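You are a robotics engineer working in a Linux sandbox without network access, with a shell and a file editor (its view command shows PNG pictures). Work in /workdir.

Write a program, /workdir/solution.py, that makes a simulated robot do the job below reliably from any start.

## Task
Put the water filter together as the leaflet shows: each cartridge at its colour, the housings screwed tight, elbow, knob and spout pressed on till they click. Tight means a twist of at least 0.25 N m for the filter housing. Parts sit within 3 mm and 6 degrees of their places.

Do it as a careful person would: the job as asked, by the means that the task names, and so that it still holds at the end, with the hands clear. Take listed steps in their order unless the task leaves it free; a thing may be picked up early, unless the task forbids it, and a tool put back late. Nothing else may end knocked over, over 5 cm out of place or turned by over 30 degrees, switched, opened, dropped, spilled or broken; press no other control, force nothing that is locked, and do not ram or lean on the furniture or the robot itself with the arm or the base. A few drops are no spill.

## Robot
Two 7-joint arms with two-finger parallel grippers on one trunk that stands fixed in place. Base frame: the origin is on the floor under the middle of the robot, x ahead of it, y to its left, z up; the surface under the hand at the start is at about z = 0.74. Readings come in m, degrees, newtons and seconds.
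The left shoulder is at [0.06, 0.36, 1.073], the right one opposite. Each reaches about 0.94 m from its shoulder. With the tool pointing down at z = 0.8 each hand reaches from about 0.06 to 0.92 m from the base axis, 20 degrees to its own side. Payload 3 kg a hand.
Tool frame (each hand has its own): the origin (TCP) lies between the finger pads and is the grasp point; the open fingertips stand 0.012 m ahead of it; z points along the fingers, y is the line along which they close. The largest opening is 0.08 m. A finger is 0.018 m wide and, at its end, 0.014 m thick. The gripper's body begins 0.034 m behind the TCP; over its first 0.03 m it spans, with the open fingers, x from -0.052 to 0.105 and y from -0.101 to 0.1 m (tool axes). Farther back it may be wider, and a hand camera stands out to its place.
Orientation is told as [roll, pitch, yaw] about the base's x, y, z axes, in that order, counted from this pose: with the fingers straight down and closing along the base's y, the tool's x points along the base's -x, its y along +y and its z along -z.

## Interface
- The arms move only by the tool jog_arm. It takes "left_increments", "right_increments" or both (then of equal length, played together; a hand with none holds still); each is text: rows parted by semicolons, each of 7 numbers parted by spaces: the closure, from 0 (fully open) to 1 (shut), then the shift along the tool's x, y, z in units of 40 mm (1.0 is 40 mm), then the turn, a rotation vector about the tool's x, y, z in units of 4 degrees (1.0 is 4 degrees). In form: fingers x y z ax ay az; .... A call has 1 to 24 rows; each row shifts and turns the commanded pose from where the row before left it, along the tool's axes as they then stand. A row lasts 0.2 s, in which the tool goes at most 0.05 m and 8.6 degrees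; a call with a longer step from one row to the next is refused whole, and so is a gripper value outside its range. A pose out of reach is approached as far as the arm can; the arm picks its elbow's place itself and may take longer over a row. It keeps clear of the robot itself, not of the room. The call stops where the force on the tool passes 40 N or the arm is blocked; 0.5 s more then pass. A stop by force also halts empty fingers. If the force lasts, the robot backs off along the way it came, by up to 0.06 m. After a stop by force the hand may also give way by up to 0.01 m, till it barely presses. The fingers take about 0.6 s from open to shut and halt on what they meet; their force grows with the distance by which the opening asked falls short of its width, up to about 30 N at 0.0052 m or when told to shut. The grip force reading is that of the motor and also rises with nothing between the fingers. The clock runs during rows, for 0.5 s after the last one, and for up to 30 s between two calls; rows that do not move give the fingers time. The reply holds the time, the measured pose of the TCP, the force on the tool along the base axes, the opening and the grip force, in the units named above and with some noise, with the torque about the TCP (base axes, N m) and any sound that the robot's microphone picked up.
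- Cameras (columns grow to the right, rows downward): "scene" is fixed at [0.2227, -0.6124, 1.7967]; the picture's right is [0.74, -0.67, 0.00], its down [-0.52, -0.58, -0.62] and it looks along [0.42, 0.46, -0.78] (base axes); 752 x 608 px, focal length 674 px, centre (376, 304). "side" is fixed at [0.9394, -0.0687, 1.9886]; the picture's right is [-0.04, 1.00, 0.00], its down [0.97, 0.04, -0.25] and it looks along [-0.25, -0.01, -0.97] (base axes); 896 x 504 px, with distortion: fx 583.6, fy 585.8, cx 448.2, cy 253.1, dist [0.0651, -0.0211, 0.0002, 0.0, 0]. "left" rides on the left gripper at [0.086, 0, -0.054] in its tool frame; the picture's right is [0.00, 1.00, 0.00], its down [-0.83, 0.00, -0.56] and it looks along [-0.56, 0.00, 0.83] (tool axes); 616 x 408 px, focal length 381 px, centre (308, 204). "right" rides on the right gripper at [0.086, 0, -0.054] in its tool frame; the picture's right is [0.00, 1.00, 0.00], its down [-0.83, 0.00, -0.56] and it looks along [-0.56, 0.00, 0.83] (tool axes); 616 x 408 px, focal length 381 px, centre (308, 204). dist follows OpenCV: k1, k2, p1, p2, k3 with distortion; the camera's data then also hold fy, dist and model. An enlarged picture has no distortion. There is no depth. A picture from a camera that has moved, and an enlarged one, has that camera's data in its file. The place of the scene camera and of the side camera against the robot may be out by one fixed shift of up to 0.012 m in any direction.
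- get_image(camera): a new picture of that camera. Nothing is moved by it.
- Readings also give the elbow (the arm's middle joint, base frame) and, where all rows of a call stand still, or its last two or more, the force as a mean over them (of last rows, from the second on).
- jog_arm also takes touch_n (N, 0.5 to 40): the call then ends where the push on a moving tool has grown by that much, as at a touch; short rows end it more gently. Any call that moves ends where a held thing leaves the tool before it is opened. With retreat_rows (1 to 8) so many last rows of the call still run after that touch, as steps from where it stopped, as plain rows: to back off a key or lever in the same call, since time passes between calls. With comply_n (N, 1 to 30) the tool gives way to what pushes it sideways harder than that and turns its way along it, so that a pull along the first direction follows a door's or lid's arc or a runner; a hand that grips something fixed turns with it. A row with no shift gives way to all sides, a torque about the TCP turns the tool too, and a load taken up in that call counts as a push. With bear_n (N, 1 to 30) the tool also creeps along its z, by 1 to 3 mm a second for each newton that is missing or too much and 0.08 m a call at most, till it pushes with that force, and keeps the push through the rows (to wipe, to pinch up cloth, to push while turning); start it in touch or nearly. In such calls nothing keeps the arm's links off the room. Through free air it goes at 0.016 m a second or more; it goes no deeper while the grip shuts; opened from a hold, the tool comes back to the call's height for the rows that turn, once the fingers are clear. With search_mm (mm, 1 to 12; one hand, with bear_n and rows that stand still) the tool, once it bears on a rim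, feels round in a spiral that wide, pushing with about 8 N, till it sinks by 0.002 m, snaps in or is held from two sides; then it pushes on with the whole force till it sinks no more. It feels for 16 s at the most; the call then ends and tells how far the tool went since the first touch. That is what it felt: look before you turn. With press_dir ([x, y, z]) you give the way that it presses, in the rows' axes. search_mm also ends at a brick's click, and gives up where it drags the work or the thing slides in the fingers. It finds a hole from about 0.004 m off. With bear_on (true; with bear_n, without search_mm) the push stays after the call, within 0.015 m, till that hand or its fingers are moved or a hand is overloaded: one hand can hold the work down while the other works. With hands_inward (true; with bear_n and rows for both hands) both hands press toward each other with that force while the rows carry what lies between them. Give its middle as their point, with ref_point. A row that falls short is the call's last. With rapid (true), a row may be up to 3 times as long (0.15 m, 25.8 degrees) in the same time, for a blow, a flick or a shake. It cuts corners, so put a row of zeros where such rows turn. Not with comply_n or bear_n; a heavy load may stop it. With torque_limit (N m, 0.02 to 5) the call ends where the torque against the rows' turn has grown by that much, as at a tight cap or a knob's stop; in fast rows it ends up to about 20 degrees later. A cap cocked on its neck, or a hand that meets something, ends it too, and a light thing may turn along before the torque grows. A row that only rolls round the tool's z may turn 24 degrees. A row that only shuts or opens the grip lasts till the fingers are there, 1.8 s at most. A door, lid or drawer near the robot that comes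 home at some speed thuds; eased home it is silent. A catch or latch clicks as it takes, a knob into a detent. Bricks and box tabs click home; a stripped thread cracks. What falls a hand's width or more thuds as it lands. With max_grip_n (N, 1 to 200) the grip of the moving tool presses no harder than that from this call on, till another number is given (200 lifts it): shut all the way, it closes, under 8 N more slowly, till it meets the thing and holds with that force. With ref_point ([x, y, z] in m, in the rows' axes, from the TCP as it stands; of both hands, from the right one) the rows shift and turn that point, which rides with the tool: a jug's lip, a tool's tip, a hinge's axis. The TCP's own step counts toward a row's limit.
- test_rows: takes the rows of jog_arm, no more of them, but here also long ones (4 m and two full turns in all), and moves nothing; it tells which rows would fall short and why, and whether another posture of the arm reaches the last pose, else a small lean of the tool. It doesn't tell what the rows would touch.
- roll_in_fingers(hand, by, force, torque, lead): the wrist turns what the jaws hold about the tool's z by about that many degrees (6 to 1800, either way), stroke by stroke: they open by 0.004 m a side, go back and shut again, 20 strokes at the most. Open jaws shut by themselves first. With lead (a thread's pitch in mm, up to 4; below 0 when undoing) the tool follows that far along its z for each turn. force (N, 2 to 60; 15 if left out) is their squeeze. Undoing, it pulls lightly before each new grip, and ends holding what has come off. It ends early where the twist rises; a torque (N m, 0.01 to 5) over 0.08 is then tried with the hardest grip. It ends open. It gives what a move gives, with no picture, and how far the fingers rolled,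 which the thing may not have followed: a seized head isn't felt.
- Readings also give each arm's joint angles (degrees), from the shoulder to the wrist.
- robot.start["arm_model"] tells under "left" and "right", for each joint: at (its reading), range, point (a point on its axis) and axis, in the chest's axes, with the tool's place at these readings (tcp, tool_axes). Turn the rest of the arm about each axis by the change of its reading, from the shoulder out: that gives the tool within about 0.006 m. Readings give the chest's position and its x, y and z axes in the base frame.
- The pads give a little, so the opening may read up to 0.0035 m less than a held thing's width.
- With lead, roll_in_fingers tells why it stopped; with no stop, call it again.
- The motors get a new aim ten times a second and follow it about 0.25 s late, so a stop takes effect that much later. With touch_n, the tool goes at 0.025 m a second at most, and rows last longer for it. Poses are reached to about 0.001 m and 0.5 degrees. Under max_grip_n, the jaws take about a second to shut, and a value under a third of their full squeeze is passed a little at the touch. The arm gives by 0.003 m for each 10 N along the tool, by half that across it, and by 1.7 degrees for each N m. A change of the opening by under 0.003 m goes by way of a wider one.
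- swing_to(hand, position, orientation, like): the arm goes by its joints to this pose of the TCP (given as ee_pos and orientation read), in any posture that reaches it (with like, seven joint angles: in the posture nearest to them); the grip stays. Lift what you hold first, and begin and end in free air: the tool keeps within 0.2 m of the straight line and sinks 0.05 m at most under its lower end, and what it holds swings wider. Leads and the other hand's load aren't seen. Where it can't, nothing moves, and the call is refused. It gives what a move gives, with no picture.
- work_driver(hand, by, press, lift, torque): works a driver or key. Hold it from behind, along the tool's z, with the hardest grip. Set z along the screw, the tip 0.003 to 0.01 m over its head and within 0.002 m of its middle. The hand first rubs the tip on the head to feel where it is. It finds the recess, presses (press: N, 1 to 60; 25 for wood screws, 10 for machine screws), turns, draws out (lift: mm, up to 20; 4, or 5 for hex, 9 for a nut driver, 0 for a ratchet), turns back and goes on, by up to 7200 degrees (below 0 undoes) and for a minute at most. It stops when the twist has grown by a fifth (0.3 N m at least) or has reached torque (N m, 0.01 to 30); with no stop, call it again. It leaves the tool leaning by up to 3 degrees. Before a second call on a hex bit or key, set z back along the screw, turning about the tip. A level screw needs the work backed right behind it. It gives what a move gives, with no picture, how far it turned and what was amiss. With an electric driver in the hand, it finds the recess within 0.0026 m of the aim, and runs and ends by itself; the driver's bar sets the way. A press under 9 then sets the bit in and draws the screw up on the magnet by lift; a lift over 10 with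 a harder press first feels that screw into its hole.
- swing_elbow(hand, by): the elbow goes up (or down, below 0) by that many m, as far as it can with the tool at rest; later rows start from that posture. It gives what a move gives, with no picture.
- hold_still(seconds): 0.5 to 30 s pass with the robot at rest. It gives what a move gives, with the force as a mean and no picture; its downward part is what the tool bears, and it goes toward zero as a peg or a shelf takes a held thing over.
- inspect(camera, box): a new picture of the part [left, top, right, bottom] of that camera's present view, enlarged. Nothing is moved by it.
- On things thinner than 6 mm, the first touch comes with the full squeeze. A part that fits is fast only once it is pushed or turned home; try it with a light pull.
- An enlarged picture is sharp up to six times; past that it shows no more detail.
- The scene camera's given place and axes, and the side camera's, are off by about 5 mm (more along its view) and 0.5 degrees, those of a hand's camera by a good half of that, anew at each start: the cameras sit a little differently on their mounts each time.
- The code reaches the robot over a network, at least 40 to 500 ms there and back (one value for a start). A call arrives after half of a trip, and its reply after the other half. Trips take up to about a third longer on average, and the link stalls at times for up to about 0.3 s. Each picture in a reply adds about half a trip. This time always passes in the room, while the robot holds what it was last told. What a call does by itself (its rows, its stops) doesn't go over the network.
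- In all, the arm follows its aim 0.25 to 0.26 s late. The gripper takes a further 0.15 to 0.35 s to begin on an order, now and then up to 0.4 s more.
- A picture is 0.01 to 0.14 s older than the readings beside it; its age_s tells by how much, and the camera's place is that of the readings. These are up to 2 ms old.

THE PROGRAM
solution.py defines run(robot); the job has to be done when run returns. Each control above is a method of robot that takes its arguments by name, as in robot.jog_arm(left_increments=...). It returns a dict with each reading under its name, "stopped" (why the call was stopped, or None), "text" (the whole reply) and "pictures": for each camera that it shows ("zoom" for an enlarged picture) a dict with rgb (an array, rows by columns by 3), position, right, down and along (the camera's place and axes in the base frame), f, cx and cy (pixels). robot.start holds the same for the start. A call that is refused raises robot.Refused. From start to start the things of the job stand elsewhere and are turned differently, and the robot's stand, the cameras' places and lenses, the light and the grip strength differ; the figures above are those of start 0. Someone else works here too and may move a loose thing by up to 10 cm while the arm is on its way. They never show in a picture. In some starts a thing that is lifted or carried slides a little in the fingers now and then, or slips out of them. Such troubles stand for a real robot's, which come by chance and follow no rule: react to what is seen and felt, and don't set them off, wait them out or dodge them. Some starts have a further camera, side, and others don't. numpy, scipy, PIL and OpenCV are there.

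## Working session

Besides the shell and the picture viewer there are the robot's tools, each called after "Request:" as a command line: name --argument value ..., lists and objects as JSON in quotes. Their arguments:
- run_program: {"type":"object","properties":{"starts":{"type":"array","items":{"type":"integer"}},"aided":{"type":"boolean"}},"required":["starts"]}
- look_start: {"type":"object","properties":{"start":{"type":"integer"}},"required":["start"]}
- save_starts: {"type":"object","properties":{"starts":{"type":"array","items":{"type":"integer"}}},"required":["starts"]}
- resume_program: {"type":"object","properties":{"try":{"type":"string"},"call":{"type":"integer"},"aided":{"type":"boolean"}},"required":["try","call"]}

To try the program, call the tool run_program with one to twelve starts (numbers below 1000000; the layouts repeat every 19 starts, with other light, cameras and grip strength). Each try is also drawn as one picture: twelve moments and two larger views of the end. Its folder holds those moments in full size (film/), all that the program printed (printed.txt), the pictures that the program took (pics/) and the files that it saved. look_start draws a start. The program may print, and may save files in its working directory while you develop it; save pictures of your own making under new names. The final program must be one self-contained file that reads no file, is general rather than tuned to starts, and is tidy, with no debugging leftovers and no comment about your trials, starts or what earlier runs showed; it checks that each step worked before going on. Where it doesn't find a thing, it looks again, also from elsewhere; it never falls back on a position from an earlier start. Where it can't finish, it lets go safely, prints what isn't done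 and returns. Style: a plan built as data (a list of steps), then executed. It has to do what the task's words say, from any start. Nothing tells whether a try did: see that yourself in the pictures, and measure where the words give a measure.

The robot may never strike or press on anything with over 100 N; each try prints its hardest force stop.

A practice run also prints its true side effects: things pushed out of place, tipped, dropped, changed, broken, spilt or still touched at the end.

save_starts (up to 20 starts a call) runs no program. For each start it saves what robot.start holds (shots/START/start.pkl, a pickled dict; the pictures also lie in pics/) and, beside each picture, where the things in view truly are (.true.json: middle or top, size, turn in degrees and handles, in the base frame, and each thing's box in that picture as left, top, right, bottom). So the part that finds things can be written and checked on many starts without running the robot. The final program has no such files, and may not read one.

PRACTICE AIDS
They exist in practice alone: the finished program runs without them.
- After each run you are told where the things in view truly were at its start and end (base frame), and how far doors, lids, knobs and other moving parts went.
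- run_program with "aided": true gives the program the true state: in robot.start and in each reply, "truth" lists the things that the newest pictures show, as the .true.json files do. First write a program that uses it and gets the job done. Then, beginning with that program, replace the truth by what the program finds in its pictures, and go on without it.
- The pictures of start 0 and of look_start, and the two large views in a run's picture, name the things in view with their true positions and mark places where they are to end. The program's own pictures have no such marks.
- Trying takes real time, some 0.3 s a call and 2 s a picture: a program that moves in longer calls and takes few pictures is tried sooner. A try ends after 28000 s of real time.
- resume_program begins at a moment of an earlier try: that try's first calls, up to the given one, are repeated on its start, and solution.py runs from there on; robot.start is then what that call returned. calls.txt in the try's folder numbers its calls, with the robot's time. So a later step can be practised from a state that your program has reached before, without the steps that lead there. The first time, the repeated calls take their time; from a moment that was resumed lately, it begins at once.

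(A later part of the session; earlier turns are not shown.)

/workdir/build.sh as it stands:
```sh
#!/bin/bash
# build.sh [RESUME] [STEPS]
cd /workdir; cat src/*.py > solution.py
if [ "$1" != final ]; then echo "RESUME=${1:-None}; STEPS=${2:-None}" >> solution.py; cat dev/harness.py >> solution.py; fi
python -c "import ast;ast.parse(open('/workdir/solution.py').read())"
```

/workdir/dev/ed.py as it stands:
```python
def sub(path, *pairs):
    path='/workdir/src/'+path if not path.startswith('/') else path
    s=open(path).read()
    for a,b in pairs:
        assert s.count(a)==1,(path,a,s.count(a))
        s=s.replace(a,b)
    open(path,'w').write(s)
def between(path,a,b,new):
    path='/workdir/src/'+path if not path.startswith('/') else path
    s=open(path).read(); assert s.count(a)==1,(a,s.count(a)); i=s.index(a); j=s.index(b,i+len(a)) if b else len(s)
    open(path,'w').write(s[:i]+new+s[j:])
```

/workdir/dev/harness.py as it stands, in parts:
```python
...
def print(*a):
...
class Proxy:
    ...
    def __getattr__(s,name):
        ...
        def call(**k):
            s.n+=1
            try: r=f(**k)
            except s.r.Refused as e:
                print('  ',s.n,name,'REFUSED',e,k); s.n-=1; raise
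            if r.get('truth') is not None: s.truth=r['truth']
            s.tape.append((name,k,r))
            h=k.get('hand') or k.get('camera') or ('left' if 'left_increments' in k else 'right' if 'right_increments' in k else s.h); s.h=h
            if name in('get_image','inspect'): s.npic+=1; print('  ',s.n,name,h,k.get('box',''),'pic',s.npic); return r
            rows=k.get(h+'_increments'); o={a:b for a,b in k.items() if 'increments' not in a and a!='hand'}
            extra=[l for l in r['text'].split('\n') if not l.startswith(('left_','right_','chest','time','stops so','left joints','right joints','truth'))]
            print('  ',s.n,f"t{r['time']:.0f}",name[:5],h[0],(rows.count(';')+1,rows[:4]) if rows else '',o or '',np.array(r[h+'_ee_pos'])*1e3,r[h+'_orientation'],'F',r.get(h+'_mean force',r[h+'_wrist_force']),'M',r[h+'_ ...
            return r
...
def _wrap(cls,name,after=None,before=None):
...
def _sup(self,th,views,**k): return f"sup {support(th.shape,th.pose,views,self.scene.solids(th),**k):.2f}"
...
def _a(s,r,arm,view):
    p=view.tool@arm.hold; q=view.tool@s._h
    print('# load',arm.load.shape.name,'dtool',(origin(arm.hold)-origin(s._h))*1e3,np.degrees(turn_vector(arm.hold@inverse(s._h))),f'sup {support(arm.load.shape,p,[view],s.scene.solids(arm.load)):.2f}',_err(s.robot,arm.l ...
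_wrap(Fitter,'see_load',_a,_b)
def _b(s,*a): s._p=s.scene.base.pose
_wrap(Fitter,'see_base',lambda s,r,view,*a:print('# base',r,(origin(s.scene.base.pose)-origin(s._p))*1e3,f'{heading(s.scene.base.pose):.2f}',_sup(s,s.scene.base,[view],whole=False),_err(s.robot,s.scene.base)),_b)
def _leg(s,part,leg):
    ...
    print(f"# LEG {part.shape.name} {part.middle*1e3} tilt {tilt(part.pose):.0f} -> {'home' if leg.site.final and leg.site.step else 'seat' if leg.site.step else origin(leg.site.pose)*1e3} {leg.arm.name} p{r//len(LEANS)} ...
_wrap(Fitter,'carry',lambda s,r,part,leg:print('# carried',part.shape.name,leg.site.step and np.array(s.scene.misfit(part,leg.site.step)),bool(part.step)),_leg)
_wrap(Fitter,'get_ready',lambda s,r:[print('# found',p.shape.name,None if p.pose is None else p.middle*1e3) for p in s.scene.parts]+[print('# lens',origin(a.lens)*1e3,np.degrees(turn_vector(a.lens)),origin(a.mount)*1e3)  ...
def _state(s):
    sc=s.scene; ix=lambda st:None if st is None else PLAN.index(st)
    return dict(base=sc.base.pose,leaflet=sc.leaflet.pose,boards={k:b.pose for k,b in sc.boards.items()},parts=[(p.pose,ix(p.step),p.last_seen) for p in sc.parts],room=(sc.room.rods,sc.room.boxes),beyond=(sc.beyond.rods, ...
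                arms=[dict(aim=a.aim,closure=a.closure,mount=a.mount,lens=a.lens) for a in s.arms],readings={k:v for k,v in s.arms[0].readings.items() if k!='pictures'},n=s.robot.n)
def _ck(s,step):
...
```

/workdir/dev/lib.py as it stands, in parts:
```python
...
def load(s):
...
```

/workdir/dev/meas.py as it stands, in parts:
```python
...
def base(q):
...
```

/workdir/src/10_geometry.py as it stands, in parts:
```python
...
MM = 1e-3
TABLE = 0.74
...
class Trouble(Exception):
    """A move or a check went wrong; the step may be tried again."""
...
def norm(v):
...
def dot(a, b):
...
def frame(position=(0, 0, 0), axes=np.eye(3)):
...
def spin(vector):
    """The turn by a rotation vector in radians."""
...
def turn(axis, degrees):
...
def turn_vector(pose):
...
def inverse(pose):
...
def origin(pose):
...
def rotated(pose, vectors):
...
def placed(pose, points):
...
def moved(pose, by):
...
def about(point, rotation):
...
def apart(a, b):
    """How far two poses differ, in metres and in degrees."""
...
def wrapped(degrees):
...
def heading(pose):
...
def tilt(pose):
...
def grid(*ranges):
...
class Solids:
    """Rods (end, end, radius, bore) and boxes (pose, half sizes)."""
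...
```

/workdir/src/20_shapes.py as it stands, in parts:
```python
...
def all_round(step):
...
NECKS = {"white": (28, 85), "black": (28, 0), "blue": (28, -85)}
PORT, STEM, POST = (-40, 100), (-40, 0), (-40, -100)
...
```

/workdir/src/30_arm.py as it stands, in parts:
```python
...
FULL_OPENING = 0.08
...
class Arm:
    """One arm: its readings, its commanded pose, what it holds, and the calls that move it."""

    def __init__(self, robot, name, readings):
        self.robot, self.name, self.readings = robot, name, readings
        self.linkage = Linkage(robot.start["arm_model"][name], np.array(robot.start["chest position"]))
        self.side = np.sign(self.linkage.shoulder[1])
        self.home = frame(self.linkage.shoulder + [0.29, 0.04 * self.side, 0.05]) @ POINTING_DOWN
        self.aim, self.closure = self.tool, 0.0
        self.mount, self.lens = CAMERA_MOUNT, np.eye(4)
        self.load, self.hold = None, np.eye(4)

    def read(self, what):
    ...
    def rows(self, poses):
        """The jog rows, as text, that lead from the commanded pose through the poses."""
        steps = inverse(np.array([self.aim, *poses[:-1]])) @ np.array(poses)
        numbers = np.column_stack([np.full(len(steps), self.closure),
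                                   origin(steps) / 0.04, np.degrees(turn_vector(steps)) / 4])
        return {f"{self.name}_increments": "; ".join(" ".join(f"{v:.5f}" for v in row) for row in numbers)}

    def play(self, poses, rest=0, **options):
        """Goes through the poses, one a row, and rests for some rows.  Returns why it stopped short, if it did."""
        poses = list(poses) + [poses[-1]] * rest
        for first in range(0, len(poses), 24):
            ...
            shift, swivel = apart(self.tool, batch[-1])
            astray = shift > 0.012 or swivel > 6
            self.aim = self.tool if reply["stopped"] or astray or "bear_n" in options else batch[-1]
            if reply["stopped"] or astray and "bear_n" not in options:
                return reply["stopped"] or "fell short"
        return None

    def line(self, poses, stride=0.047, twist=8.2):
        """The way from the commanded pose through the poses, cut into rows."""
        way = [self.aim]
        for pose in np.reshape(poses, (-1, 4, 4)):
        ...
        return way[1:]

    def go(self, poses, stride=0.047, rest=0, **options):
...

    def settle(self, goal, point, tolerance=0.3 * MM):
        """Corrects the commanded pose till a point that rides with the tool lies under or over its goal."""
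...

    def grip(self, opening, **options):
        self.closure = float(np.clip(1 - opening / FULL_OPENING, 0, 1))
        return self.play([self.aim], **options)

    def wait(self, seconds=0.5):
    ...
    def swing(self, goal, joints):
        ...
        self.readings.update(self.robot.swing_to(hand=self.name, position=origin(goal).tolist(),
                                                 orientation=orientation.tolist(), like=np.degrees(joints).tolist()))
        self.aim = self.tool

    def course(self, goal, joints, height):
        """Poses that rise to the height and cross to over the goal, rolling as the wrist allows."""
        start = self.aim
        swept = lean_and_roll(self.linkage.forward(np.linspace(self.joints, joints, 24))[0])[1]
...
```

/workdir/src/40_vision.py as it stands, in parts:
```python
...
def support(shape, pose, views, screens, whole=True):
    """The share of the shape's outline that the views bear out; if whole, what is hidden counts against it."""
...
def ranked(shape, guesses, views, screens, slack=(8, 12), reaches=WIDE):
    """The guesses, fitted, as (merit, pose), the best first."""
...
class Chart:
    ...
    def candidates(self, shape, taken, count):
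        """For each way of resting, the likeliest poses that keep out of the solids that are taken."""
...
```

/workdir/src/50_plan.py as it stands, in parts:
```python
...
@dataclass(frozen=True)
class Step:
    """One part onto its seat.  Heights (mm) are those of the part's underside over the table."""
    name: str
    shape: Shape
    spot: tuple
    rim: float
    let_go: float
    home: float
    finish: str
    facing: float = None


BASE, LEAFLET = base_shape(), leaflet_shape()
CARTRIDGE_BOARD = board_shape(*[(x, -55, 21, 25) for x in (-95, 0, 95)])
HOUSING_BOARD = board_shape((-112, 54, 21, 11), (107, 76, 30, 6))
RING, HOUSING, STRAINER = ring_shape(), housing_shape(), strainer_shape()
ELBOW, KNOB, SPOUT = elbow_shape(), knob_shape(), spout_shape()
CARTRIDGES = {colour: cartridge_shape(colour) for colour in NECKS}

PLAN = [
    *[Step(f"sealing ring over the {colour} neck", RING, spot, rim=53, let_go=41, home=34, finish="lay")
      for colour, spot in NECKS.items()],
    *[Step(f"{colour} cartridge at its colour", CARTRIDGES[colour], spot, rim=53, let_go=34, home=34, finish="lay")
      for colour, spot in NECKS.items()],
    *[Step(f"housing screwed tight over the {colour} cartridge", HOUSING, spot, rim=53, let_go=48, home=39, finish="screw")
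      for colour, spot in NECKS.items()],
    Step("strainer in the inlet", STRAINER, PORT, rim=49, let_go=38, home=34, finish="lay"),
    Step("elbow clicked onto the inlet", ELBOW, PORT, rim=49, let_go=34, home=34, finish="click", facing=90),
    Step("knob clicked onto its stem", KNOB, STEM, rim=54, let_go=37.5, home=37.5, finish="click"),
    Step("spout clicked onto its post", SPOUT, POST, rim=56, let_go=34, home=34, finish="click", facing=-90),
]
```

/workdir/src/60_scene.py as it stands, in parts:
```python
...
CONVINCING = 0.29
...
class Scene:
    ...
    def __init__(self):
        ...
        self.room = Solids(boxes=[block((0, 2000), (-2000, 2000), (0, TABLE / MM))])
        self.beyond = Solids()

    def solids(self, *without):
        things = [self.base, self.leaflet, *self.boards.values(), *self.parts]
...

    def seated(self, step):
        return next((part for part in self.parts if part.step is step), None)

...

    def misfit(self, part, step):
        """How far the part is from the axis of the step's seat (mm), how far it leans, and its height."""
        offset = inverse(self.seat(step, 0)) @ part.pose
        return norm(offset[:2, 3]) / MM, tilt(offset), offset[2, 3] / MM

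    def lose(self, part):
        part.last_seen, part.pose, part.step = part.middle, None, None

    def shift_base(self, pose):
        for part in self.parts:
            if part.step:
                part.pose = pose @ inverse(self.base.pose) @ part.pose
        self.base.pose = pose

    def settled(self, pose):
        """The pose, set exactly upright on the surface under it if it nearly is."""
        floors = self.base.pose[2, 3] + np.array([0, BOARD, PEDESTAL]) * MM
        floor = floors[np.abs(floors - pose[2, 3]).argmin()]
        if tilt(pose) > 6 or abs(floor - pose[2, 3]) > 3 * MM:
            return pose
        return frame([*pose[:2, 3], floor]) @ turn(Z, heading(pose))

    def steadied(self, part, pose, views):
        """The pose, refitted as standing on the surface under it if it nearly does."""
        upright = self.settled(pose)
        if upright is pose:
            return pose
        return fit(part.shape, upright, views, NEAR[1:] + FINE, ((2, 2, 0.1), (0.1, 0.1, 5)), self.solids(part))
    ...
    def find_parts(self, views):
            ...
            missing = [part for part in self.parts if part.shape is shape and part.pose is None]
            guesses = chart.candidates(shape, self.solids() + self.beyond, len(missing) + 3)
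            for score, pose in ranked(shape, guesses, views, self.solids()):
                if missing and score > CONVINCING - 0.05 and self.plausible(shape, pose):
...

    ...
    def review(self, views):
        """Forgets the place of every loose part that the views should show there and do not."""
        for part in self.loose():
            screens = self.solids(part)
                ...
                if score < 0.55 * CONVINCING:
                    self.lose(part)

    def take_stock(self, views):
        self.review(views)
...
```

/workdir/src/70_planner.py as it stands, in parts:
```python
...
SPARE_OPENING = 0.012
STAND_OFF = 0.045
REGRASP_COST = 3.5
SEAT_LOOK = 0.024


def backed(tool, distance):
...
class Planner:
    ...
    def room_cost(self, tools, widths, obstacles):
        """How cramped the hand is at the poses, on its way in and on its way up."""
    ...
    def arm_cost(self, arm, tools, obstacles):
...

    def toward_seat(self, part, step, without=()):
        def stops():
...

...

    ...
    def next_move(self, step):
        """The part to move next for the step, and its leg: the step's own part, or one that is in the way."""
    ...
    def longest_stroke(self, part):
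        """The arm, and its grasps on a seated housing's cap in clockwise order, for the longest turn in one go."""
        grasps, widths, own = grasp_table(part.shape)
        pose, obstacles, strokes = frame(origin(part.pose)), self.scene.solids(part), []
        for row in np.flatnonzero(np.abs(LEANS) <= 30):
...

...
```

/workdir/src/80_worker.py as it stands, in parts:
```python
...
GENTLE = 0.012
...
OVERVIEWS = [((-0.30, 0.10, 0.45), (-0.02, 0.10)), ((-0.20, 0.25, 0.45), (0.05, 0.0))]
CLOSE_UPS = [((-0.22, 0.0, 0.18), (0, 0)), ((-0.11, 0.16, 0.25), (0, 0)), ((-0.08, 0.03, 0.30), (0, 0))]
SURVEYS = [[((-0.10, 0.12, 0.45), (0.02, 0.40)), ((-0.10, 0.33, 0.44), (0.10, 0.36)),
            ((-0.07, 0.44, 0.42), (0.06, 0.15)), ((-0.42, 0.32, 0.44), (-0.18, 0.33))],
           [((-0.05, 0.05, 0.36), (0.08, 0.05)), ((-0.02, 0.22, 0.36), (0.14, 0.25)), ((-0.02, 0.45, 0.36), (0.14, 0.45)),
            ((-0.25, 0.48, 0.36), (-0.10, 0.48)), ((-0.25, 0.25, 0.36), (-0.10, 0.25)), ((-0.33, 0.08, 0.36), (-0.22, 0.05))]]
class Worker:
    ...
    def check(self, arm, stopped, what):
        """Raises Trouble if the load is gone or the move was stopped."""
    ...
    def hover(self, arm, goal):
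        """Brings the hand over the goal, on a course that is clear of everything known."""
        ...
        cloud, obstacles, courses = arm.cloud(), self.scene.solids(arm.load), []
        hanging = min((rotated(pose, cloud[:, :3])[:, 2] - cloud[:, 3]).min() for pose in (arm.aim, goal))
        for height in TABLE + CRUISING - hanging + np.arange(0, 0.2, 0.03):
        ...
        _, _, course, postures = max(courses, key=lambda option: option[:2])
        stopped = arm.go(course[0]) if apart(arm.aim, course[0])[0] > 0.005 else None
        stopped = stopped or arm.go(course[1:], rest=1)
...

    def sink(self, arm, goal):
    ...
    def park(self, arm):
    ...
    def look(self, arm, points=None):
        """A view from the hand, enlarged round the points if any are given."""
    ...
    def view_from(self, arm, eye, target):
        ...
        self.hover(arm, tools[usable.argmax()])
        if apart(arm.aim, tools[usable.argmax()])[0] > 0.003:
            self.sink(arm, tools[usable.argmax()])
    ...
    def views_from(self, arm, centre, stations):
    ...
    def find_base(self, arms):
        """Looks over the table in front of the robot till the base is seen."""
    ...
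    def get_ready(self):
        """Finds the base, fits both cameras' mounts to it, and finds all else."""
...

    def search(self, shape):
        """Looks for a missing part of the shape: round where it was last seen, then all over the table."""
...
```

View /workdir/view/a.png

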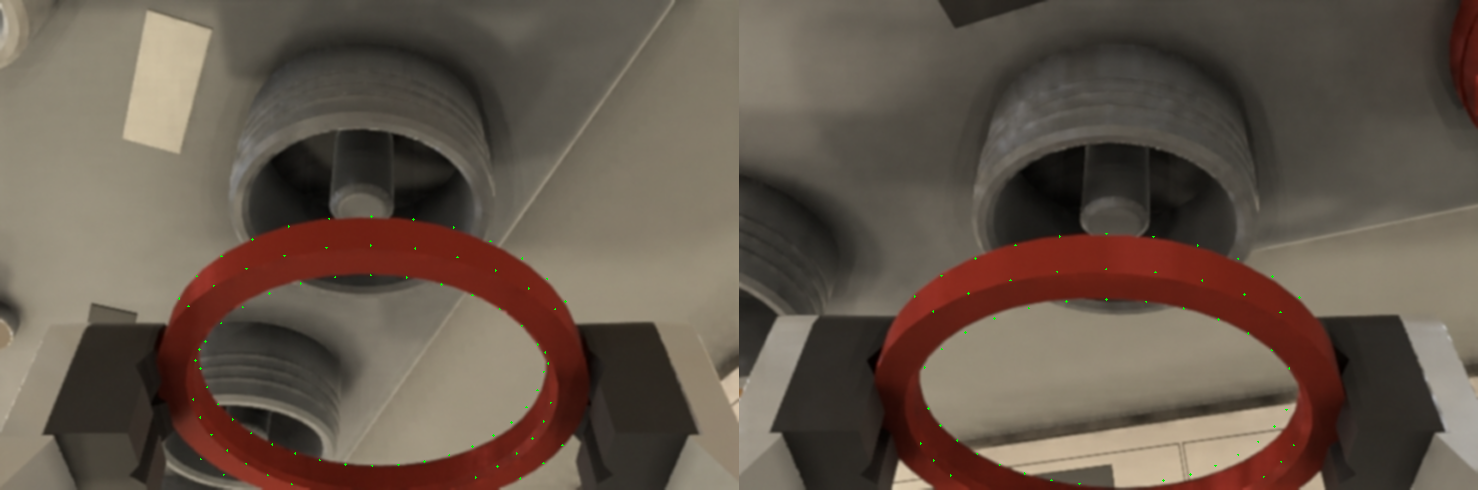

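```bash
cd /workdir/dev; python - <<'E'
from ed import *
sub('30_arm.py',
('its readings, its commanded pose, what it holds','its readings, what it holds'),
('        self.aim, self.closure = self.tool, 0.0\n','        self.closure = 0.0\n'),
('that lead from the commanded pose through','that lead from where the tool is through'),
('np.array([self.aim, *poses[:-1]])','np.array([self.tool, *poses[:-1]])'),
('''            astray = shift > 0.012 or swivel > 6
            self.aim = self.tool if reply["stopped"] or astray or "bear_n" in options else batch[-1]
            if reply["stopped"] or astray and "bear_n" not in options:
''','''            if reply["stopped"] or shift > 0.012 or swivel > 6:
'''),
('The way from the commanded pose through the poses','The way from where the tool is through the poses'),
('way = [self.aim]','way = [self.tool]'),
('return self.play([self.aim], **options)','return self.play([self.tool], **options)'),
('''.tolist()))
        self.aim = self.tool
''','''.tolist()))
'''),
('start = self.aim','start = self.tool'),
)
between('30_arm.py','    def settle(','    def grip(','''    def shift(self, by, stride=0.012, rest=0, **options):
        return self.go(moved(self.tool, by), stride, rest, **options)

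    def steer(self, goal, way, point=np.zeros(3), **options):
        """Goes along the way to the goal in short steps, each of which mends part of a riding point's offset."""
        count = int(np.ceil(max(abs(dot(placed(goal, point) - placed(self.tool, point), way)) / 0.0056, 1)))
        for left in range(count, 0, -1):
            now = placed(self.tool, point)
            error = placed(goal, point) - now
            ahead = dot(error, way) * way
            gain = np.interp(norm(error - ahead), [0.5 * MM, 2 * MM], [0.5, 0.85])
            level = about(now, spin(gain * turn_vector(goal @ inverse(self.tool)))) @ self.tool
            stopped = self.go(moved(level, ahead / left + gain * (error - ahead)), **options)
            if stopped:
                return stopped
        return None

''')
sub('80_worker.py',
('for pose in (arm.aim, goal))','for pose in (arm.tool, goal))'),
('if apart(arm.aim, course[0])[0] > 0.005','if apart(arm.tool, course[0])[0] > 0.005'),
('if apart(arm.aim, tools[usable.argmax()])[0] > 0.003','if apart(arm.tool, tools[usable.argmax()])[0] > 0.006'),
)
between('80_worker.py','    def search(',None,'''    def look_for_lost(self):
        """Looks round every place where a part has just gone missing."""
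        scene = self.scene
        for part in scene.parts:
            if part.pose is None and part.last_seen is not None:
                spot, part.last_seen = np.append(part.last_seen[:2], TABLE), None
                arm = max(self.arms, key=lambda arm: arm.side * spot[1])
                views = self.views_from(arm, spot, ROUNDABOUT)
                if norm(spot - origin(scene.base.pose)) < 0.2:
                    self.see_base(views, 3)
                scene.take_stock(views)

    def search(self, shape):
        """Looks all over the table till a loose part of the shape is seen."""
        scene, known = self.scene, len(self.scene.loose(shape))
        for stations in SURVEYS:
            scene.take_stock([view for arm in self.arms for view in
                              self.views_from(arm, origin(scene.base.pose), OVERVIEWS[:1] + CLOSE_UPS[-1:] + stations)])
            if len(scene.loose(shape)) > known:
                return
        raise Trouble(f"no {shape.name} is to be seen")

    def see_base(self, views, slack):
        """Refits the base, which may have slid by about the slack (mm).  Tells whether it is there."""
        scene = self.scene
        screens = scene.solids(scene.base)
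        pose = fit(BASE, scene.base.pose, views, WIDE[1:] + FINE if slack > 2 else NEAR[1:] + FINE,
                   ((slack, slack, 0.15), (0.05, 0.05, 0.5 * slack)), screens)
        if support(BASE, pose, views, screens, whole=False) < 0.3:
            return False
        scene.shift_base(pose)
        return True
''')
sub('80_worker.py',('SURVEYS = [[','ROUNDABOUT = [((-0.15, 0.10, 0.34), (0, 0)), ((-0.15, -0.10, 0.34), (0, 0)), ((-0.03, 0.03, 0.38), (0, 0))]\nSURVEYS = [['))

between('60_scene.py','    def seated(','    def lose(','''    def misfit(self, part, step):
        """How far the part's middle is from the axis of the step's seat (mm), its lean, and its underside's height."""
        offset = inverse(self.seat(step, 0)) @ part.pose
        return norm(placed(offset, part.shape.middle * Z)[:2]) / MM, tilt(offset), offset[2, 3] / MM

    def on_seat(self, part, step):
        """Whether the part is on the step's seat and faces the right way."""
        shift, lean, height = self.misfit(part, step)
        askew = 0 if step.facing is None else wrapped(heading(inverse(self.base.pose) @ part.pose) - step.facing)
        return part.shape is step.shape and shift < 2.8 and lean < 5 and height < step.seated and abs(askew) < 4

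    def seated(self, step):
        """The part that is on the step's seat, if any."""
        for part in self.loose(step.shape):
            if self.on_seat(part, step):
                part.step = step
        return next((part for part in self.parts if part.step is step), None)

    def ways_to_sit(self, step):
        """Poses in which a part may come to rest on the step's seat: home, high or hooked."""
        facings = [0] if step.facing is None else all_round(30)
        level = [self.seat(step, height, facing) for height in {step.home, step.let_go, step.rim} for facing in facings]
        hooked = [self.seat(step, step.rim - drop, facing) @ turn(Y, lean)
                  for drop, lean in ((6, 22), (13, 12)) for facing in all_round(45)]
        return level + hooked * (step.shape is RING)

''')
sub('60_scene.py',
('''            guesses = chart.candidates(shape, self.solids() + self.beyond, len(missing) + 3)
''','''            guesses = [*chart.candidates(shape, self.solids() + self.beyond, len(missing) + 3)]
            if self.touched:
                guesses += [pose for step in PLAN if step.shape is shape for pose in self.ways_to_sit(step)]
'''),
('        self.beyond = Solids()\n','        self.beyond = Solids()\n        self.touched = False\n'),
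('part.last_seen, part.pose, part.step = part.middle, None, None','part.last_seen, part.pose, part.step, self.touched = part.middle, None, None, True'),
)
between('50_plan.py','class Step:','BASE, LEAFLET','''class Step:
    """One part onto its seat.

    Heights (mm over the table) are those of the part's underside: where it meets the seat's rim, under which
    it counts as on the seat, down to which the hand brings it, and where it ends.
    """
    name: str
    shape: Shape
    spot: tuple
    rim: float
    seated: float
    let_go: float
    home: float
    finish: str
    facing: float = None


''')
between('50_plan.py','PLAN = [',None,'''PLAN = [
    *[Step(f"sealing ring over the {colour} neck", RING, spot, rim=53, seated=37, let_go=41, home=34, finish="lay")
      for colour, spot in NECKS.items()],
    *[Step(f"{colour} cartridge at its colour", CARTRIDGES[colour], spot, rim=53, seated=38, let_go=34, home=34,
           finish="lay") for colour, spot in NECKS.items()],
    *[Step(f"housing screwed tight over the {colour} cartridge", HOUSING, spot, rim=53, seated=51, let_go=48, home=39,
           finish="screw") for colour, spot in NECKS.items()],
    Step("strainer in the inlet", STRAINER, PORT, rim=49, seated=44, let_go=38, home=34, finish="lay"),
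    Step("elbow clicked onto the inlet", ELBOW, PORT, rim=49, seated=44, let_go=34, home=34, finish="click", facing=90),
    Step("knob clicked onto its stem", KNOB, STEM, rim=54, seated=48, let_go=37.5, home=37.5, finish="click"),
    Step("spout clicked onto its post", SPOUT, POST, rim=56, seated=48, let_go=34, home=34, finish="click", facing=-90),
]
''')
sub('70_planner.py',
('SEAT_LOOK = 0.024\n',''),
('    def toward_seat(','''    def handiest(self, arm, poses):
        """Of these poses for the arm's load, the one to which the hand can best bring it as it now holds it."""
        tools, obstacles = moved(poses, 3 * MM * Z) @ inverse(arm.hold), self.scene.solids(arm.load)
        costs = self.room_cost(tools, np.full(len(tools), arm.opening), obstacles) + self.arm_cost(arm, tools, obstacles)[0]
        if not np.isfinite(costs).any():
            raise Trouble(f"the {arm.load.shape.name} sits awkwardly in the fingers")
        return poses[(costs + apart(tools, arm.tool)[1] / 60).argmin()]

    def toward_seat('''))
E
cat > /workdir/src/85_fitter.py <<'E'


# -------------------------------------------------------------------------------------- the skills

SIGHTING = 24
TIGHT = 0.34
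PITCH = 3 * MM
CAP_OPENING = 0.068


def centred(hold, grasp):
    """The part's pose in the tool's frame once the closing pads have squared it up between them."""
    error = hold @ grasp
    return frame(origin(error) * [1, 0, 1]) @ spin(turn_vector(error) * Y) @ inverse(grasp)


class Fitter(Worker):
    """Picks parts up, puts them on their seats and finishes them there."""

    def watch(self, arm, part, views=(), guesses=()):
        """Takes a close view of a part that rests, and refits it.  Raises Trouble if it is not there."""
        scene, guesses = self.scene, [part.pose, *guesses]
        views = [*views, self.look(arm, placed(np.array(guesses), part.shape.skin[:, :3]).reshape(-1, 3))]
        found = ranked(part.shape, guesses, views, scene.solids(part), (4, 5), WIDE[1:] + FINE)
        if not found or found[0][0] < 0.7 * CONVINCING:
            scene.lose(part)
            raise Trouble(f"the {part.shape.name} is not where it was")
        part.pose = scene.steadied(part, found[0][1], views)

    def see_load(self, arm, view):
        """Refits the load's pose in the fingers, in which it may have slid or swivelled."""
        part, screens, options = arm.load, self.scene.solids(arm.load), []
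        slight = [(0, 0, NEAR[2:], 1.1)] + [(*change, NEAR[1:], 1) for change in grid([-3, 0, 3], [-5, 0, 5])]
        gross = [(*change, WIDE[1:], 0.9) for change in grid([-7, 0, 7, 15], [-22, -10, 0, 10, 22])]
        for slide, swivel, reaches, trust in slight + gross:
            slack = ((5, 0.4, 5), (1, 10, 2)) if trust < 1 else ((1, 0.3, 1.5), (0.6, 2.5, 1.5))
            guess = view.tool @ frame([0, 0, slide * MM]) @ turn(Y, swivel) @ arm.hold
            pose = fit(part.shape, guess, [view], reaches + FINE, slack, screens, view.tool)
            options.append((trust * support(part.shape, pose, [view], screens, whole=False), pose))
        arm.hold = inverse(view.tool) @ max(options, key=lambda option: option[0])[1]
        self.check(arm, None, "looking")

    def reach_for(self, arm, tool, opening):
        """From the stand-off, brings the fingers round a part."""
        way = tool[:3, 2]
        arm.closure = 1 - min(opening / FULL_OPENING, 1)
        arm.go(backed(tool, STAND_OFF - 0.005), rest=2)
        touched = arm.go(backed(tool, 0.011), touch_n=8) or arm.steer(tool, way, touch_n=8)
        if dot(origin(tool) - origin(arm.tool), way) > 0.003:
            self.planner.failed.append((arm, tool))
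            raise Trouble(f"reaching: {touched}")

    def pick(self, part, leg):
        arm, part.pose = leg.arm, leg.start
        arm.closure = 0
        self.hover(arm, backed(part.pose @ leg.grasp, STAND_OFF))
        views = [self.look(arm)]
        if self.scene.review(views):
            raise Trouble("things have been moved")
        self.sink(arm, backed(part.pose @ leg.grasp, STAND_OFF))
        self.watch(arm, part, views)
        tool = part.pose @ leg.grasp
        shift, swivel = apart(tool, leg.start @ leg.grasp)
        if shift > 0.008 or swivel > 12:
            raise Trouble(f"the {part.shape.name} lies otherwise than planned")
        self.reach_for(arm, tool, leg.width + SPARE_OPENING)
        arm.grip(0, max_grip_n=200)
        if abs(arm.opening - leg.width) > 0.004:
            self.planner.failed.append((arm, tool))
            raise Trouble(f"the fingers closed to {arm.opening:.3f} m on the {part.shape.name}")
        arm.load, arm.hold, part.step = part, centred(inverse(arm.tool) @ part.pose, leg.grasp), None
        self.check(arm, arm.shift(0.03 * Z, touch_n=10), "lifting")

    def sight(self, arm, step):
        """Takes one close view of the load's foot and the seat, and refits both."""
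        skin = arm.load.shape.skin[:, :3]
        mouth = placed(self.scene.seat(step, step.rim), grid(*[[-0.024, 0.024]] * 2, [0]))
        view = self.look(arm, np.vstack([mouth, placed(arm.tool @ arm.hold, skin[skin[:, 2] < 0.05])]))
        self.see_load(arm, view)
        self.see_base([view], 1.5)

    def present(self, arm, step, facing, fixed):
        """Brings the load upright over the seat, near enough to take aim.  Returns the way that it faces."""
        scene, facings = self.scene, np.zeros(1) if fixed else all_round(10)
        self.hover(arm, scene.seat(step, step.rim + SIGHTING, facing) @ inverse(arm.hold))
        view = self.look(arm)
        self.see_load(arm, view)
        if not self.see_base([view], 5):
            self.find_base([arm])
        seat = self.planner.handiest(arm, scene.seat(step, step.let_go, facing + facings))
        facing = heading(inverse(scene.base.pose) @ seat)
        goal = scene.seat(step, step.rim + SIGHTING, facing) @ inverse(arm.hold)
        self.hover(arm, goal)
        self.sink(arm, goal)
        return facing

    def put_on_seat(self, arm, step, facing):
        """Aims, feels whether the load goes past the rim, and lowers it; if it does not, aims anew."""
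        scene, part = self.scene, arm.load
        for attempt in range(4):
            if attempt % 2 == 0:
                facing = self.present(arm, step, facing, step.facing is not None)
            self.sight(arm, step)
            goal = scene.seat(step, step.rim + 2, facing) @ inverse(arm.hold)
            touched = arm.steer(goal, Z, origin(arm.hold), touch_n=4) or arm.shift(-6.5 * MM * Z, rest=1, touch_n=3)
            self.check(arm, None, "lowering")
            if touched and attempt > 0 and part.shape is not RING and scene.misfit(part, step)[2] > step.rim - 2.5:
                arm.play([arm.tool] * 2, bear_n=8, search_mm=3, press_dir=rotated(inverse(arm.tool), -Z).tolist())
            self.sight(arm, step)
            shift, lean, height = scene.misfit(part, step)
            if height < step.rim - 2.5 and lean < 4:
                arm.shift((step.let_go - 1.5 - height) * MM * Z, touch_n=4)
                return self.check(arm, None, "lowering")
            self.check(arm, arm.shift((step.rim + SIGHTING - height) * MM * Z, rest=2, touch_n=10), "drawing back")
        raise Trouble(f"the {part.shape.name} does not go onto its seat")

    def put_on_table(self, arm, pose):
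        self.hover(arm, moved(pose, 0.02 * Z) @ inverse(arm.hold))
        self.see_load(arm, self.look(arm))
        goal = moved(pose, 0.012 * Z) @ inverse(arm.hold)
        self.hover(arm, goal)
        self.sink(arm, goal)
        arm.shift(-0.02 * Z, touch_n=3)
        self.check(arm, None, "setting down")

    def let_go(self, arm):
        """Opens the fingers and draws them back till the camera has the part in view."""
        arm.load = None
        arm.grip(min(arm.opening + SPARE_OPENING, FULL_OPENING))
        stopped = arm.go(backed(arm.tool, STAND_OFF), GENTLE)
        arm.closure = 0
        self.check(arm, stopped or arm.play([arm.tool], rest=2), "letting go")

    def carry(self, part, leg):
        """One leg: pick the part up, put it down, and see where it has come to rest."""
        arm, step = leg.arm, leg.site.step
        self.pick(part, leg)
        if step:
            self.put_on_seat(arm, step, leg.facing)
        else:
            self.put_on_table(arm, leg.site.pose @ turn(Z, leg.facing))
        if step and leg.site.final and step.finish == "click":
            self.click(arm, step)
        self.let_go(arm)
        self.watch(arm, part, guesses=self.scene.ways_to_sit(step) if step else [])

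    def click(self, arm, step):
        for force in 8, 8, 8, 8:
            arm.shift(-0.003 * Z, rest=3)
            self.sight(arm, step)
        arm.shift(0.02 * Z, touch_n=4)
        arm.wait()

    def twist(self, arm, centre, degrees, pace, **options):
        """Turns the hand clockwise round the upright axis through the centre; a gripping hand follows the thread."""
        angles = np.linspace(0, degrees, int(np.ceil(abs(degrees) / pace)) + 1)[1:]
        drops = np.maximum(angles, 0)[:, None] / 360 * PITCH * Z
        before = arm.tool
        stopped = arm.play(moved(about(centre, turn(Z, -angles)) @ before, -drops), **options)
        return stopped, (heading(before @ inverse(arm.tool)) + 30) % 360 - 30

    def tighten(self, arm, centre):
        """Turns on with the full grip, a little at a time.  Tells whether the twist came up to TIGHT."""
        arm.grip(0, max_grip_n=200)
        torque = 0.15
        for _ in range(8):
            self.twist(arm, centre, np.clip((TIGHT + 0.03 - torque) / 0.08, 1, 4), 2, rest=4)
            torque = arm.read("moment")[2]
            if torque > TIGHT:
                return True
        return False

    def screw(self, part, step):
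        """Screws a housing down in strokes; the light grip slips when it seats."""
        scene = self.scene
        arm, grasps = self.planner.longest_stroke(part)
        height = scene.misfit(part, step)[2]
        self.hover(arm, backed(scene.seat(step, height) @ grasps[0], STAND_OFF))
        if not self.see_base([self.look(arm)], 3):
            self.find_base([arm])
        self.sink(arm, backed(scene.seat(step, height) @ grasps[0], STAND_OFF))
        self.reach_for(arm, scene.seat(step, height) @ grasps[0], CAP_OPENING)
        sweep, tight = 10 * (len(grasps) - 1), False
        for _ in range(int(1500 / sweep) + 2):
            centre = origin(scene.seat(step, height))
            arm.grip(0, max_grip_n=5)
            stopped, turned = self.twist(arm, centre, sweep, 20, rapid=True, torque_limit=0.12)
            height = max(height - turned / 360 * PITCH / MM, step.home)
            tight = stopped and self.tighten(arm, centre)
            if tight:
                break
            arm.grip(CAP_OPENING)
            start = scene.seat(step, height) @ grasps[0]
            self.twist(arm, centre, -((heading(start @ inverse(arm.tool)) + 30) % 360 - 30), 24, rapid=True)
            arm.steer(start, Z)
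        part.pose = scene.seat(step, height)
        self.let_go(arm)
        self.watch(arm, part)
        return tight

    def lay(self, part, step):
        return True

    def do(self, step):
        scene = self.scene
        for _ in range(8):
            try:
                self.look_for_lost()
                part = scene.seated(step)
                if not part:
                    if not scene.loose(step.shape):
                        self.search(step.shape)
                    else:
                        self.carry(*self.planner.next_move(step))
                elif step.finish != "screw" or self.screw(part, step):
                    return True
            except (Trouble, self.robot.Refused) as trouble:
                print(f"{step.name}: {trouble}")
                self.recover()
        return False

    def recover(self):
        for arm in self.arms:
            if arm.load and arm.opening < 0.004:
                self.scene.lose(arm.load)
            if arm.closure:
                self.let_go(arm)


def run(robot):
    fitter = Fitter(robot)
    fitter.get_ready()
    for number, step in enumerate(PLAN):
        if not fitter.do(step):
            print("Not done:", "; ".join(step.name for step in PLAN[number:]))
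            break
    for arm in fitter.arms:
        fitter.park(arm)
E
python - <<'E'
from ed import *
sub('60_scene.py',
('''"""Forgets the place of every loose part that the views should show there and do not."""
        for part in self.loose():''','''"""Forgets the place of every loose part that the views should show there and do not; tells if there was one."""
        loose = self.loose()
        for part in loose:'''),
('''                    self.lose(part)
''','''                    self.lose(part)
        return loose != self.loose()
'''))
sub('70_planner.py',('pose, obstacles, strokes = frame(origin(part.pose)), self','pose, obstacles, strokes = frame(origin(part.pose), self.scene.base.pose[:3, :3]), self'))
sub('/workdir/dev/harness.py',
("dict(aim=a.aim,closure","dict(closure"),
("_wrap(Fitter,'see_base',lambda s,r,view,*a:","_wrap(Fitter,'see_base',lambda s,r,views,*a:"),("_sup(s,s.scene.base,[view],whole=False)","_sup(s,s.scene.base,views,whole=False)"),
("leg.site.step and np.array(s.scene.misfit(part,leg.site.step)),bool(part.step))","leg.site.step and (np.array(s.scene.misfit(part,leg.site.step)),s.scene.on_seat(part,leg.site.step)))"),
("s.scene.solids(arm.load)):.2f}'","s.scene.solids(arm.load),whole=False):.2f}'"),
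("[e[:150] for e in extra] or ''","[e.replace('the force on the tool changed by as much as was asked','TOUCH')[:110] for e in extra] or ''"),
)
E
cd /workdir; grep -n "aim\b" src/*.py; ./build.sh None "[0,3,6,9,10,11,12]"
```

```text
src/85_fitter.py:83:        """Brings the load upright over the seat, near enough to take aim.  Returns the way that it faces."""
```

Request:
run_program --starts '[2,6,11]' --aided true

```text
start 2: the program ran to its end; ended at 1076 s after 695 calls; force stops 0; side effects: none; picture: runs/014_start2/film.png
truly, at the start (base frame, m): sealing ring middle [0.574, 0.375, 0.76], turned 91.0 degrees; sediment cartridge middle [0.688, 0.541, 0.795], turned 106.0 degrees; sealing ring middle [0.669, 0.377, 0.76], turned 91.0 degrees; carbon cartridge middle [0.468, 0.393, 0.787], turned -70.0 degrees; sealing ring middle [0.764, 0.378, 0.76], turned 91.0 degrees; mineral cartridge middle [0.636, 0.436, 0.795], turned -173.0 degrees; thimble strainer middle [0.784, -0.161, 0.762], turned 140.0 degrees; filter housing middle [0.529, -0.238, 0.802], turned 10.0 degrees; filter housing middle [0.63, -0.368, 0.794], turned -82.0 degrees; filter housing middle [0.788, -0.269, 0.802], turned 33.0 degrees; inlet elbow middle [0.634, -0.104, 0.77], turned -91.0 degrees; tap knob middle [0.671, -0.184, 0.76], turned 39.0 degrees; swivel spout middle [0.825, -0.124, 0.753], turned -123.0 degrees; housing board middle [0.673, -0.167, 0.754], turned -91.0 degrees; water filter base middle [0.667, 0.128, 0.768], turned -90.0 degrees; cartridge board middle [0.669, 0.432, 0.75], turned -89.0 degrees
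truly, at the end (base frame, m): sealing ring middle [0.574, 0.375, 0.76], turned 91.0 degrees; sediment cartridge middle [0.695, 0.214, 0.821], turned -94.0 degrees; sealing ring middle [0.695, 0.215, 0.776], turned 126.0 degrees; carbon cartridge middle [0.468, 0.393, 0.787], turned -70.0 degrees; sealing ring middle [0.764, 0.378, 0.76], turned 91.0 degrees; mineral cartridge middle [0.637, 0.436, 0.795], turned -173.0 degrees; thimble strainer middle [0.62, 0.228, 0.797], turned 158.0 degrees; filter housing middle [0.695, 0.214, 0.833], turned -128.0 degrees; filter housing middle [0.63, -0.368, 0.794], turned -82.0 degrees; filter housing middle [0.788, -0.269, 0.802], turned 33.0 degrees; inlet elbow middle [0.634, -0.104, 0.77], turned -91.0 degrees; tap knob middle [0.671, -0.184, 0.76], turned 39.0 degrees; swivel spout middle [0.825, -0.124, 0.753], turned -123.0 degrees; lemon curd jar middle [0.442, -0.622, 0.775], turned -90.0 degrees
strainer in the inlet: the fingers closed to 0.000 m on the strainer
strainer in the inlet: things have been moved
strainer in the inlet: no strainer is to be seen
strainer in the inlet: no strainer is to be seen
strainer in the inlet: no strainer is to be seen
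strainer in the inlet: no strainer is to be seen
strainer in the inlet: no strainer is to be seen
Not done: strainer in the inlet; elbow clicked onto the inlet; knob clicked onto its stem; spout clicked onto its post

start 6: the program ran to its end; ended at 994 s after 653 calls; force stops 0; side effects: none; picture: runs/014_start6/film.png
truly, at the start (base frame, m): sealing ring middle [0.616, 0.22, 0.76], turned 92.0 degrees; sediment cartridge middle [0.807, 0.386, 0.795], turned 85.0 degrees; sealing ring middle [0.711, 0.223, 0.76], turned 92.0 degrees; carbon cartridge middle [0.579, 0.376, 0.795], turned -91.0 degrees; sealing ring middle [0.806, 0.226, 0.76], turned 92.0 degrees; mineral cartridge middle [0.68, 0.366, 0.795], turned 167.0 degrees; thimble strainer middle [0.601, -0.46, 0.762], turned 24.0 degrees; filter housing middle [0.647, -0.372, 0.802], turned -99.0 degrees; filter housing middle [0.738, -0.535, 0.767], turned -168.0 degrees; filter housing middle [0.831, -0.428, 0.802], turned -166.0 degrees; inlet elbow middle [0.656, -0.256, 0.77], turned -158.0 degrees; tap knob middle [0.71, -0.237, 0.76], turned -79.0 degrees; swivel spout middle [0.854, -0.275, 0.758], turned -8.0 degrees; cartridge board middle [0.709, 0.278, 0.75], turned -88.0 degrees; water filter base middle [0.717, -0.022, 0.768], turned -90.0 degrees; housing board middle [0.711, -0.327, 0.754], turned -82.0 degrees
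truly, at the end (base frame, m): sealing ring middle [0.616, 0.22, 0.76], turned 92.0 degrees; sediment cartridge middle [0.744, 0.064, 0.821], turned 45.0 degrees; sealing ring middle [0.745, 0.064, 0.776], turned 83.0 degrees; carbon cartridge middle [0.579, 0.376, 0.795], turned -91.0 degrees; sealing ring middle [0.806, 0.226, 0.76], turned 92.0 degrees; mineral cartridge middle [0.68, 0.366, 0.795], turned 167.0 degrees; thimble strainer middle [0.677, 0.079, 0.788], turned -126.0 degrees; filter housing middle [0.745, 0.065, 0.833], turned 97.0 degrees; filter housing middle [0.738, -0.535, 0.767], turned -168.0 degrees; filter housing middle [0.831, -0.427, 0.802], turned -166.0 degrees; inlet elbow middle [0.677, 0.087, 0.796], turned -90.0 degrees; tap knob middle [0.678, -0.021, 0.79], turned 20.0 degrees; swivel spout middle [0.857, -0.275, 0.758], turned -7.0 degrees
white cartridge at its colour: the white cartridge slipped out
spout clicked onto its post: the spout slipped out
spout clicked onto its post: reaching: stopped in row 1 (right hand): the force on the tool changed by as much as was asked; the commanded pose now lies on the row's line, as far along as the tool got
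spout clicked onto its post: no grasp reaches it
spout clicked onto its post: no grasp reaches it
spout clicked onto its post: no grasp reaches it
spout clicked onto its post: no grasp reaches it
spout clicked onto its post: no grasp reaches it
spout clicked onto its post: no grasp reaches it
Not done: spout clicked onto its post

start 11: the program ran to its end; ended at 722 s after 416 calls; force stops 0; side effects: none; picture: runs/014_start11/film.png
truly, at the start (base frame, m): sealing ring middle [0.625, 0.238, 0.76], turned 93.0 degrees; sediment cartridge middle [0.786, 0.386, 0.795], turned 13.0 degrees; sealing ring middle [0.72, 0.242, 0.76], turned 93.0 degrees; carbon cartridge middle [0.406, 0.194, 0.787], turned 100.0 degrees; sealing ring middle [0.815, 0.247, 0.76], turned 93.0 degrees; mineral cartridge middle [0.658, 0.327, 0.795], turned 66.0 degrees; thimble strainer middle [0.851, -0.031, 0.754], turned 94.0 degrees; filter housing middle [0.583, -0.375, 0.802], turned -145.0 degrees; filter housing middle [0.712, -0.355, 0.802], turned -96.0 degrees; filter housing middle [0.854, -0.377, 0.802], turned 145.0 degrees; inlet elbow middle [0.659, -0.227, 0.77], turned -84.0 degrees; tap knob middle [0.71, -0.207, 0.76], turned 171.0 degrees; swivel spout middle [0.84, -0.28, 0.754], turned 78.0 degrees; housing board middle [0.717, -0.327, 0.754], turned -90.0 degrees; cartridge board middle [0.718, 0.297, 0.75], turned -87.0 degrees; water filter base middle [0.717, -0.022, 0.768], turned -90.0 degrees
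truly, at the end (base frame, m): sealing ring middle [0.625, 0.238, 0.76], turned 93.0 degrees; sediment cartridge middle [0.745, 0.065, 0.821], turned -17.0 degrees; sealing ring middle [0.746, 0.065, 0.776], turned 134.0 degrees; carbon cartridge middle [0.406, 0.194, 0.787], turned 100.0 degrees; sealing ring middle [0.815, 0.247, 0.76], turned 93.0 degrees; mineral cartridge middle [0.658, 0.327, 0.795], turned 66.0 degrees; thimble strainer middle [0.541, 0.117, 0.747], turned 79.0 degrees; filter housing middle [0.583, -0.375, 0.802], turned -145.0 degrees; filter housing middle [0.745, 0.065, 0.833], turned 106.0 degrees; filter housing middle [0.854, -0.377, 0.802], turned 145.0 degrees; inlet elbow middle [0.659, -0.227, 0.77], turned -84.0 degrees; tap knob middle [0.71, -0.207, 0.76], turned 171.0 degrees; swivel spout middle [0.84, -0.28, 0.754], turned 78.0 degrees
strainer in the inlet: the strainer is not where it was
strainer in the inlet: no grasp reaches it
strainer in the inlet: no grasp reaches it
strainer in the inlet: no grasp reaches it
strainer in the inlet: no grasp reaches it
strainer in the inlet: no grasp reaches it
strainer in the inlet: no grasp reaches it
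strainer in the inlet: no grasp reaches it
Not done: strainer in the inlet; elbow clicked onto the inlet; knob clicked onto its stem; spout clicked onto its post
```

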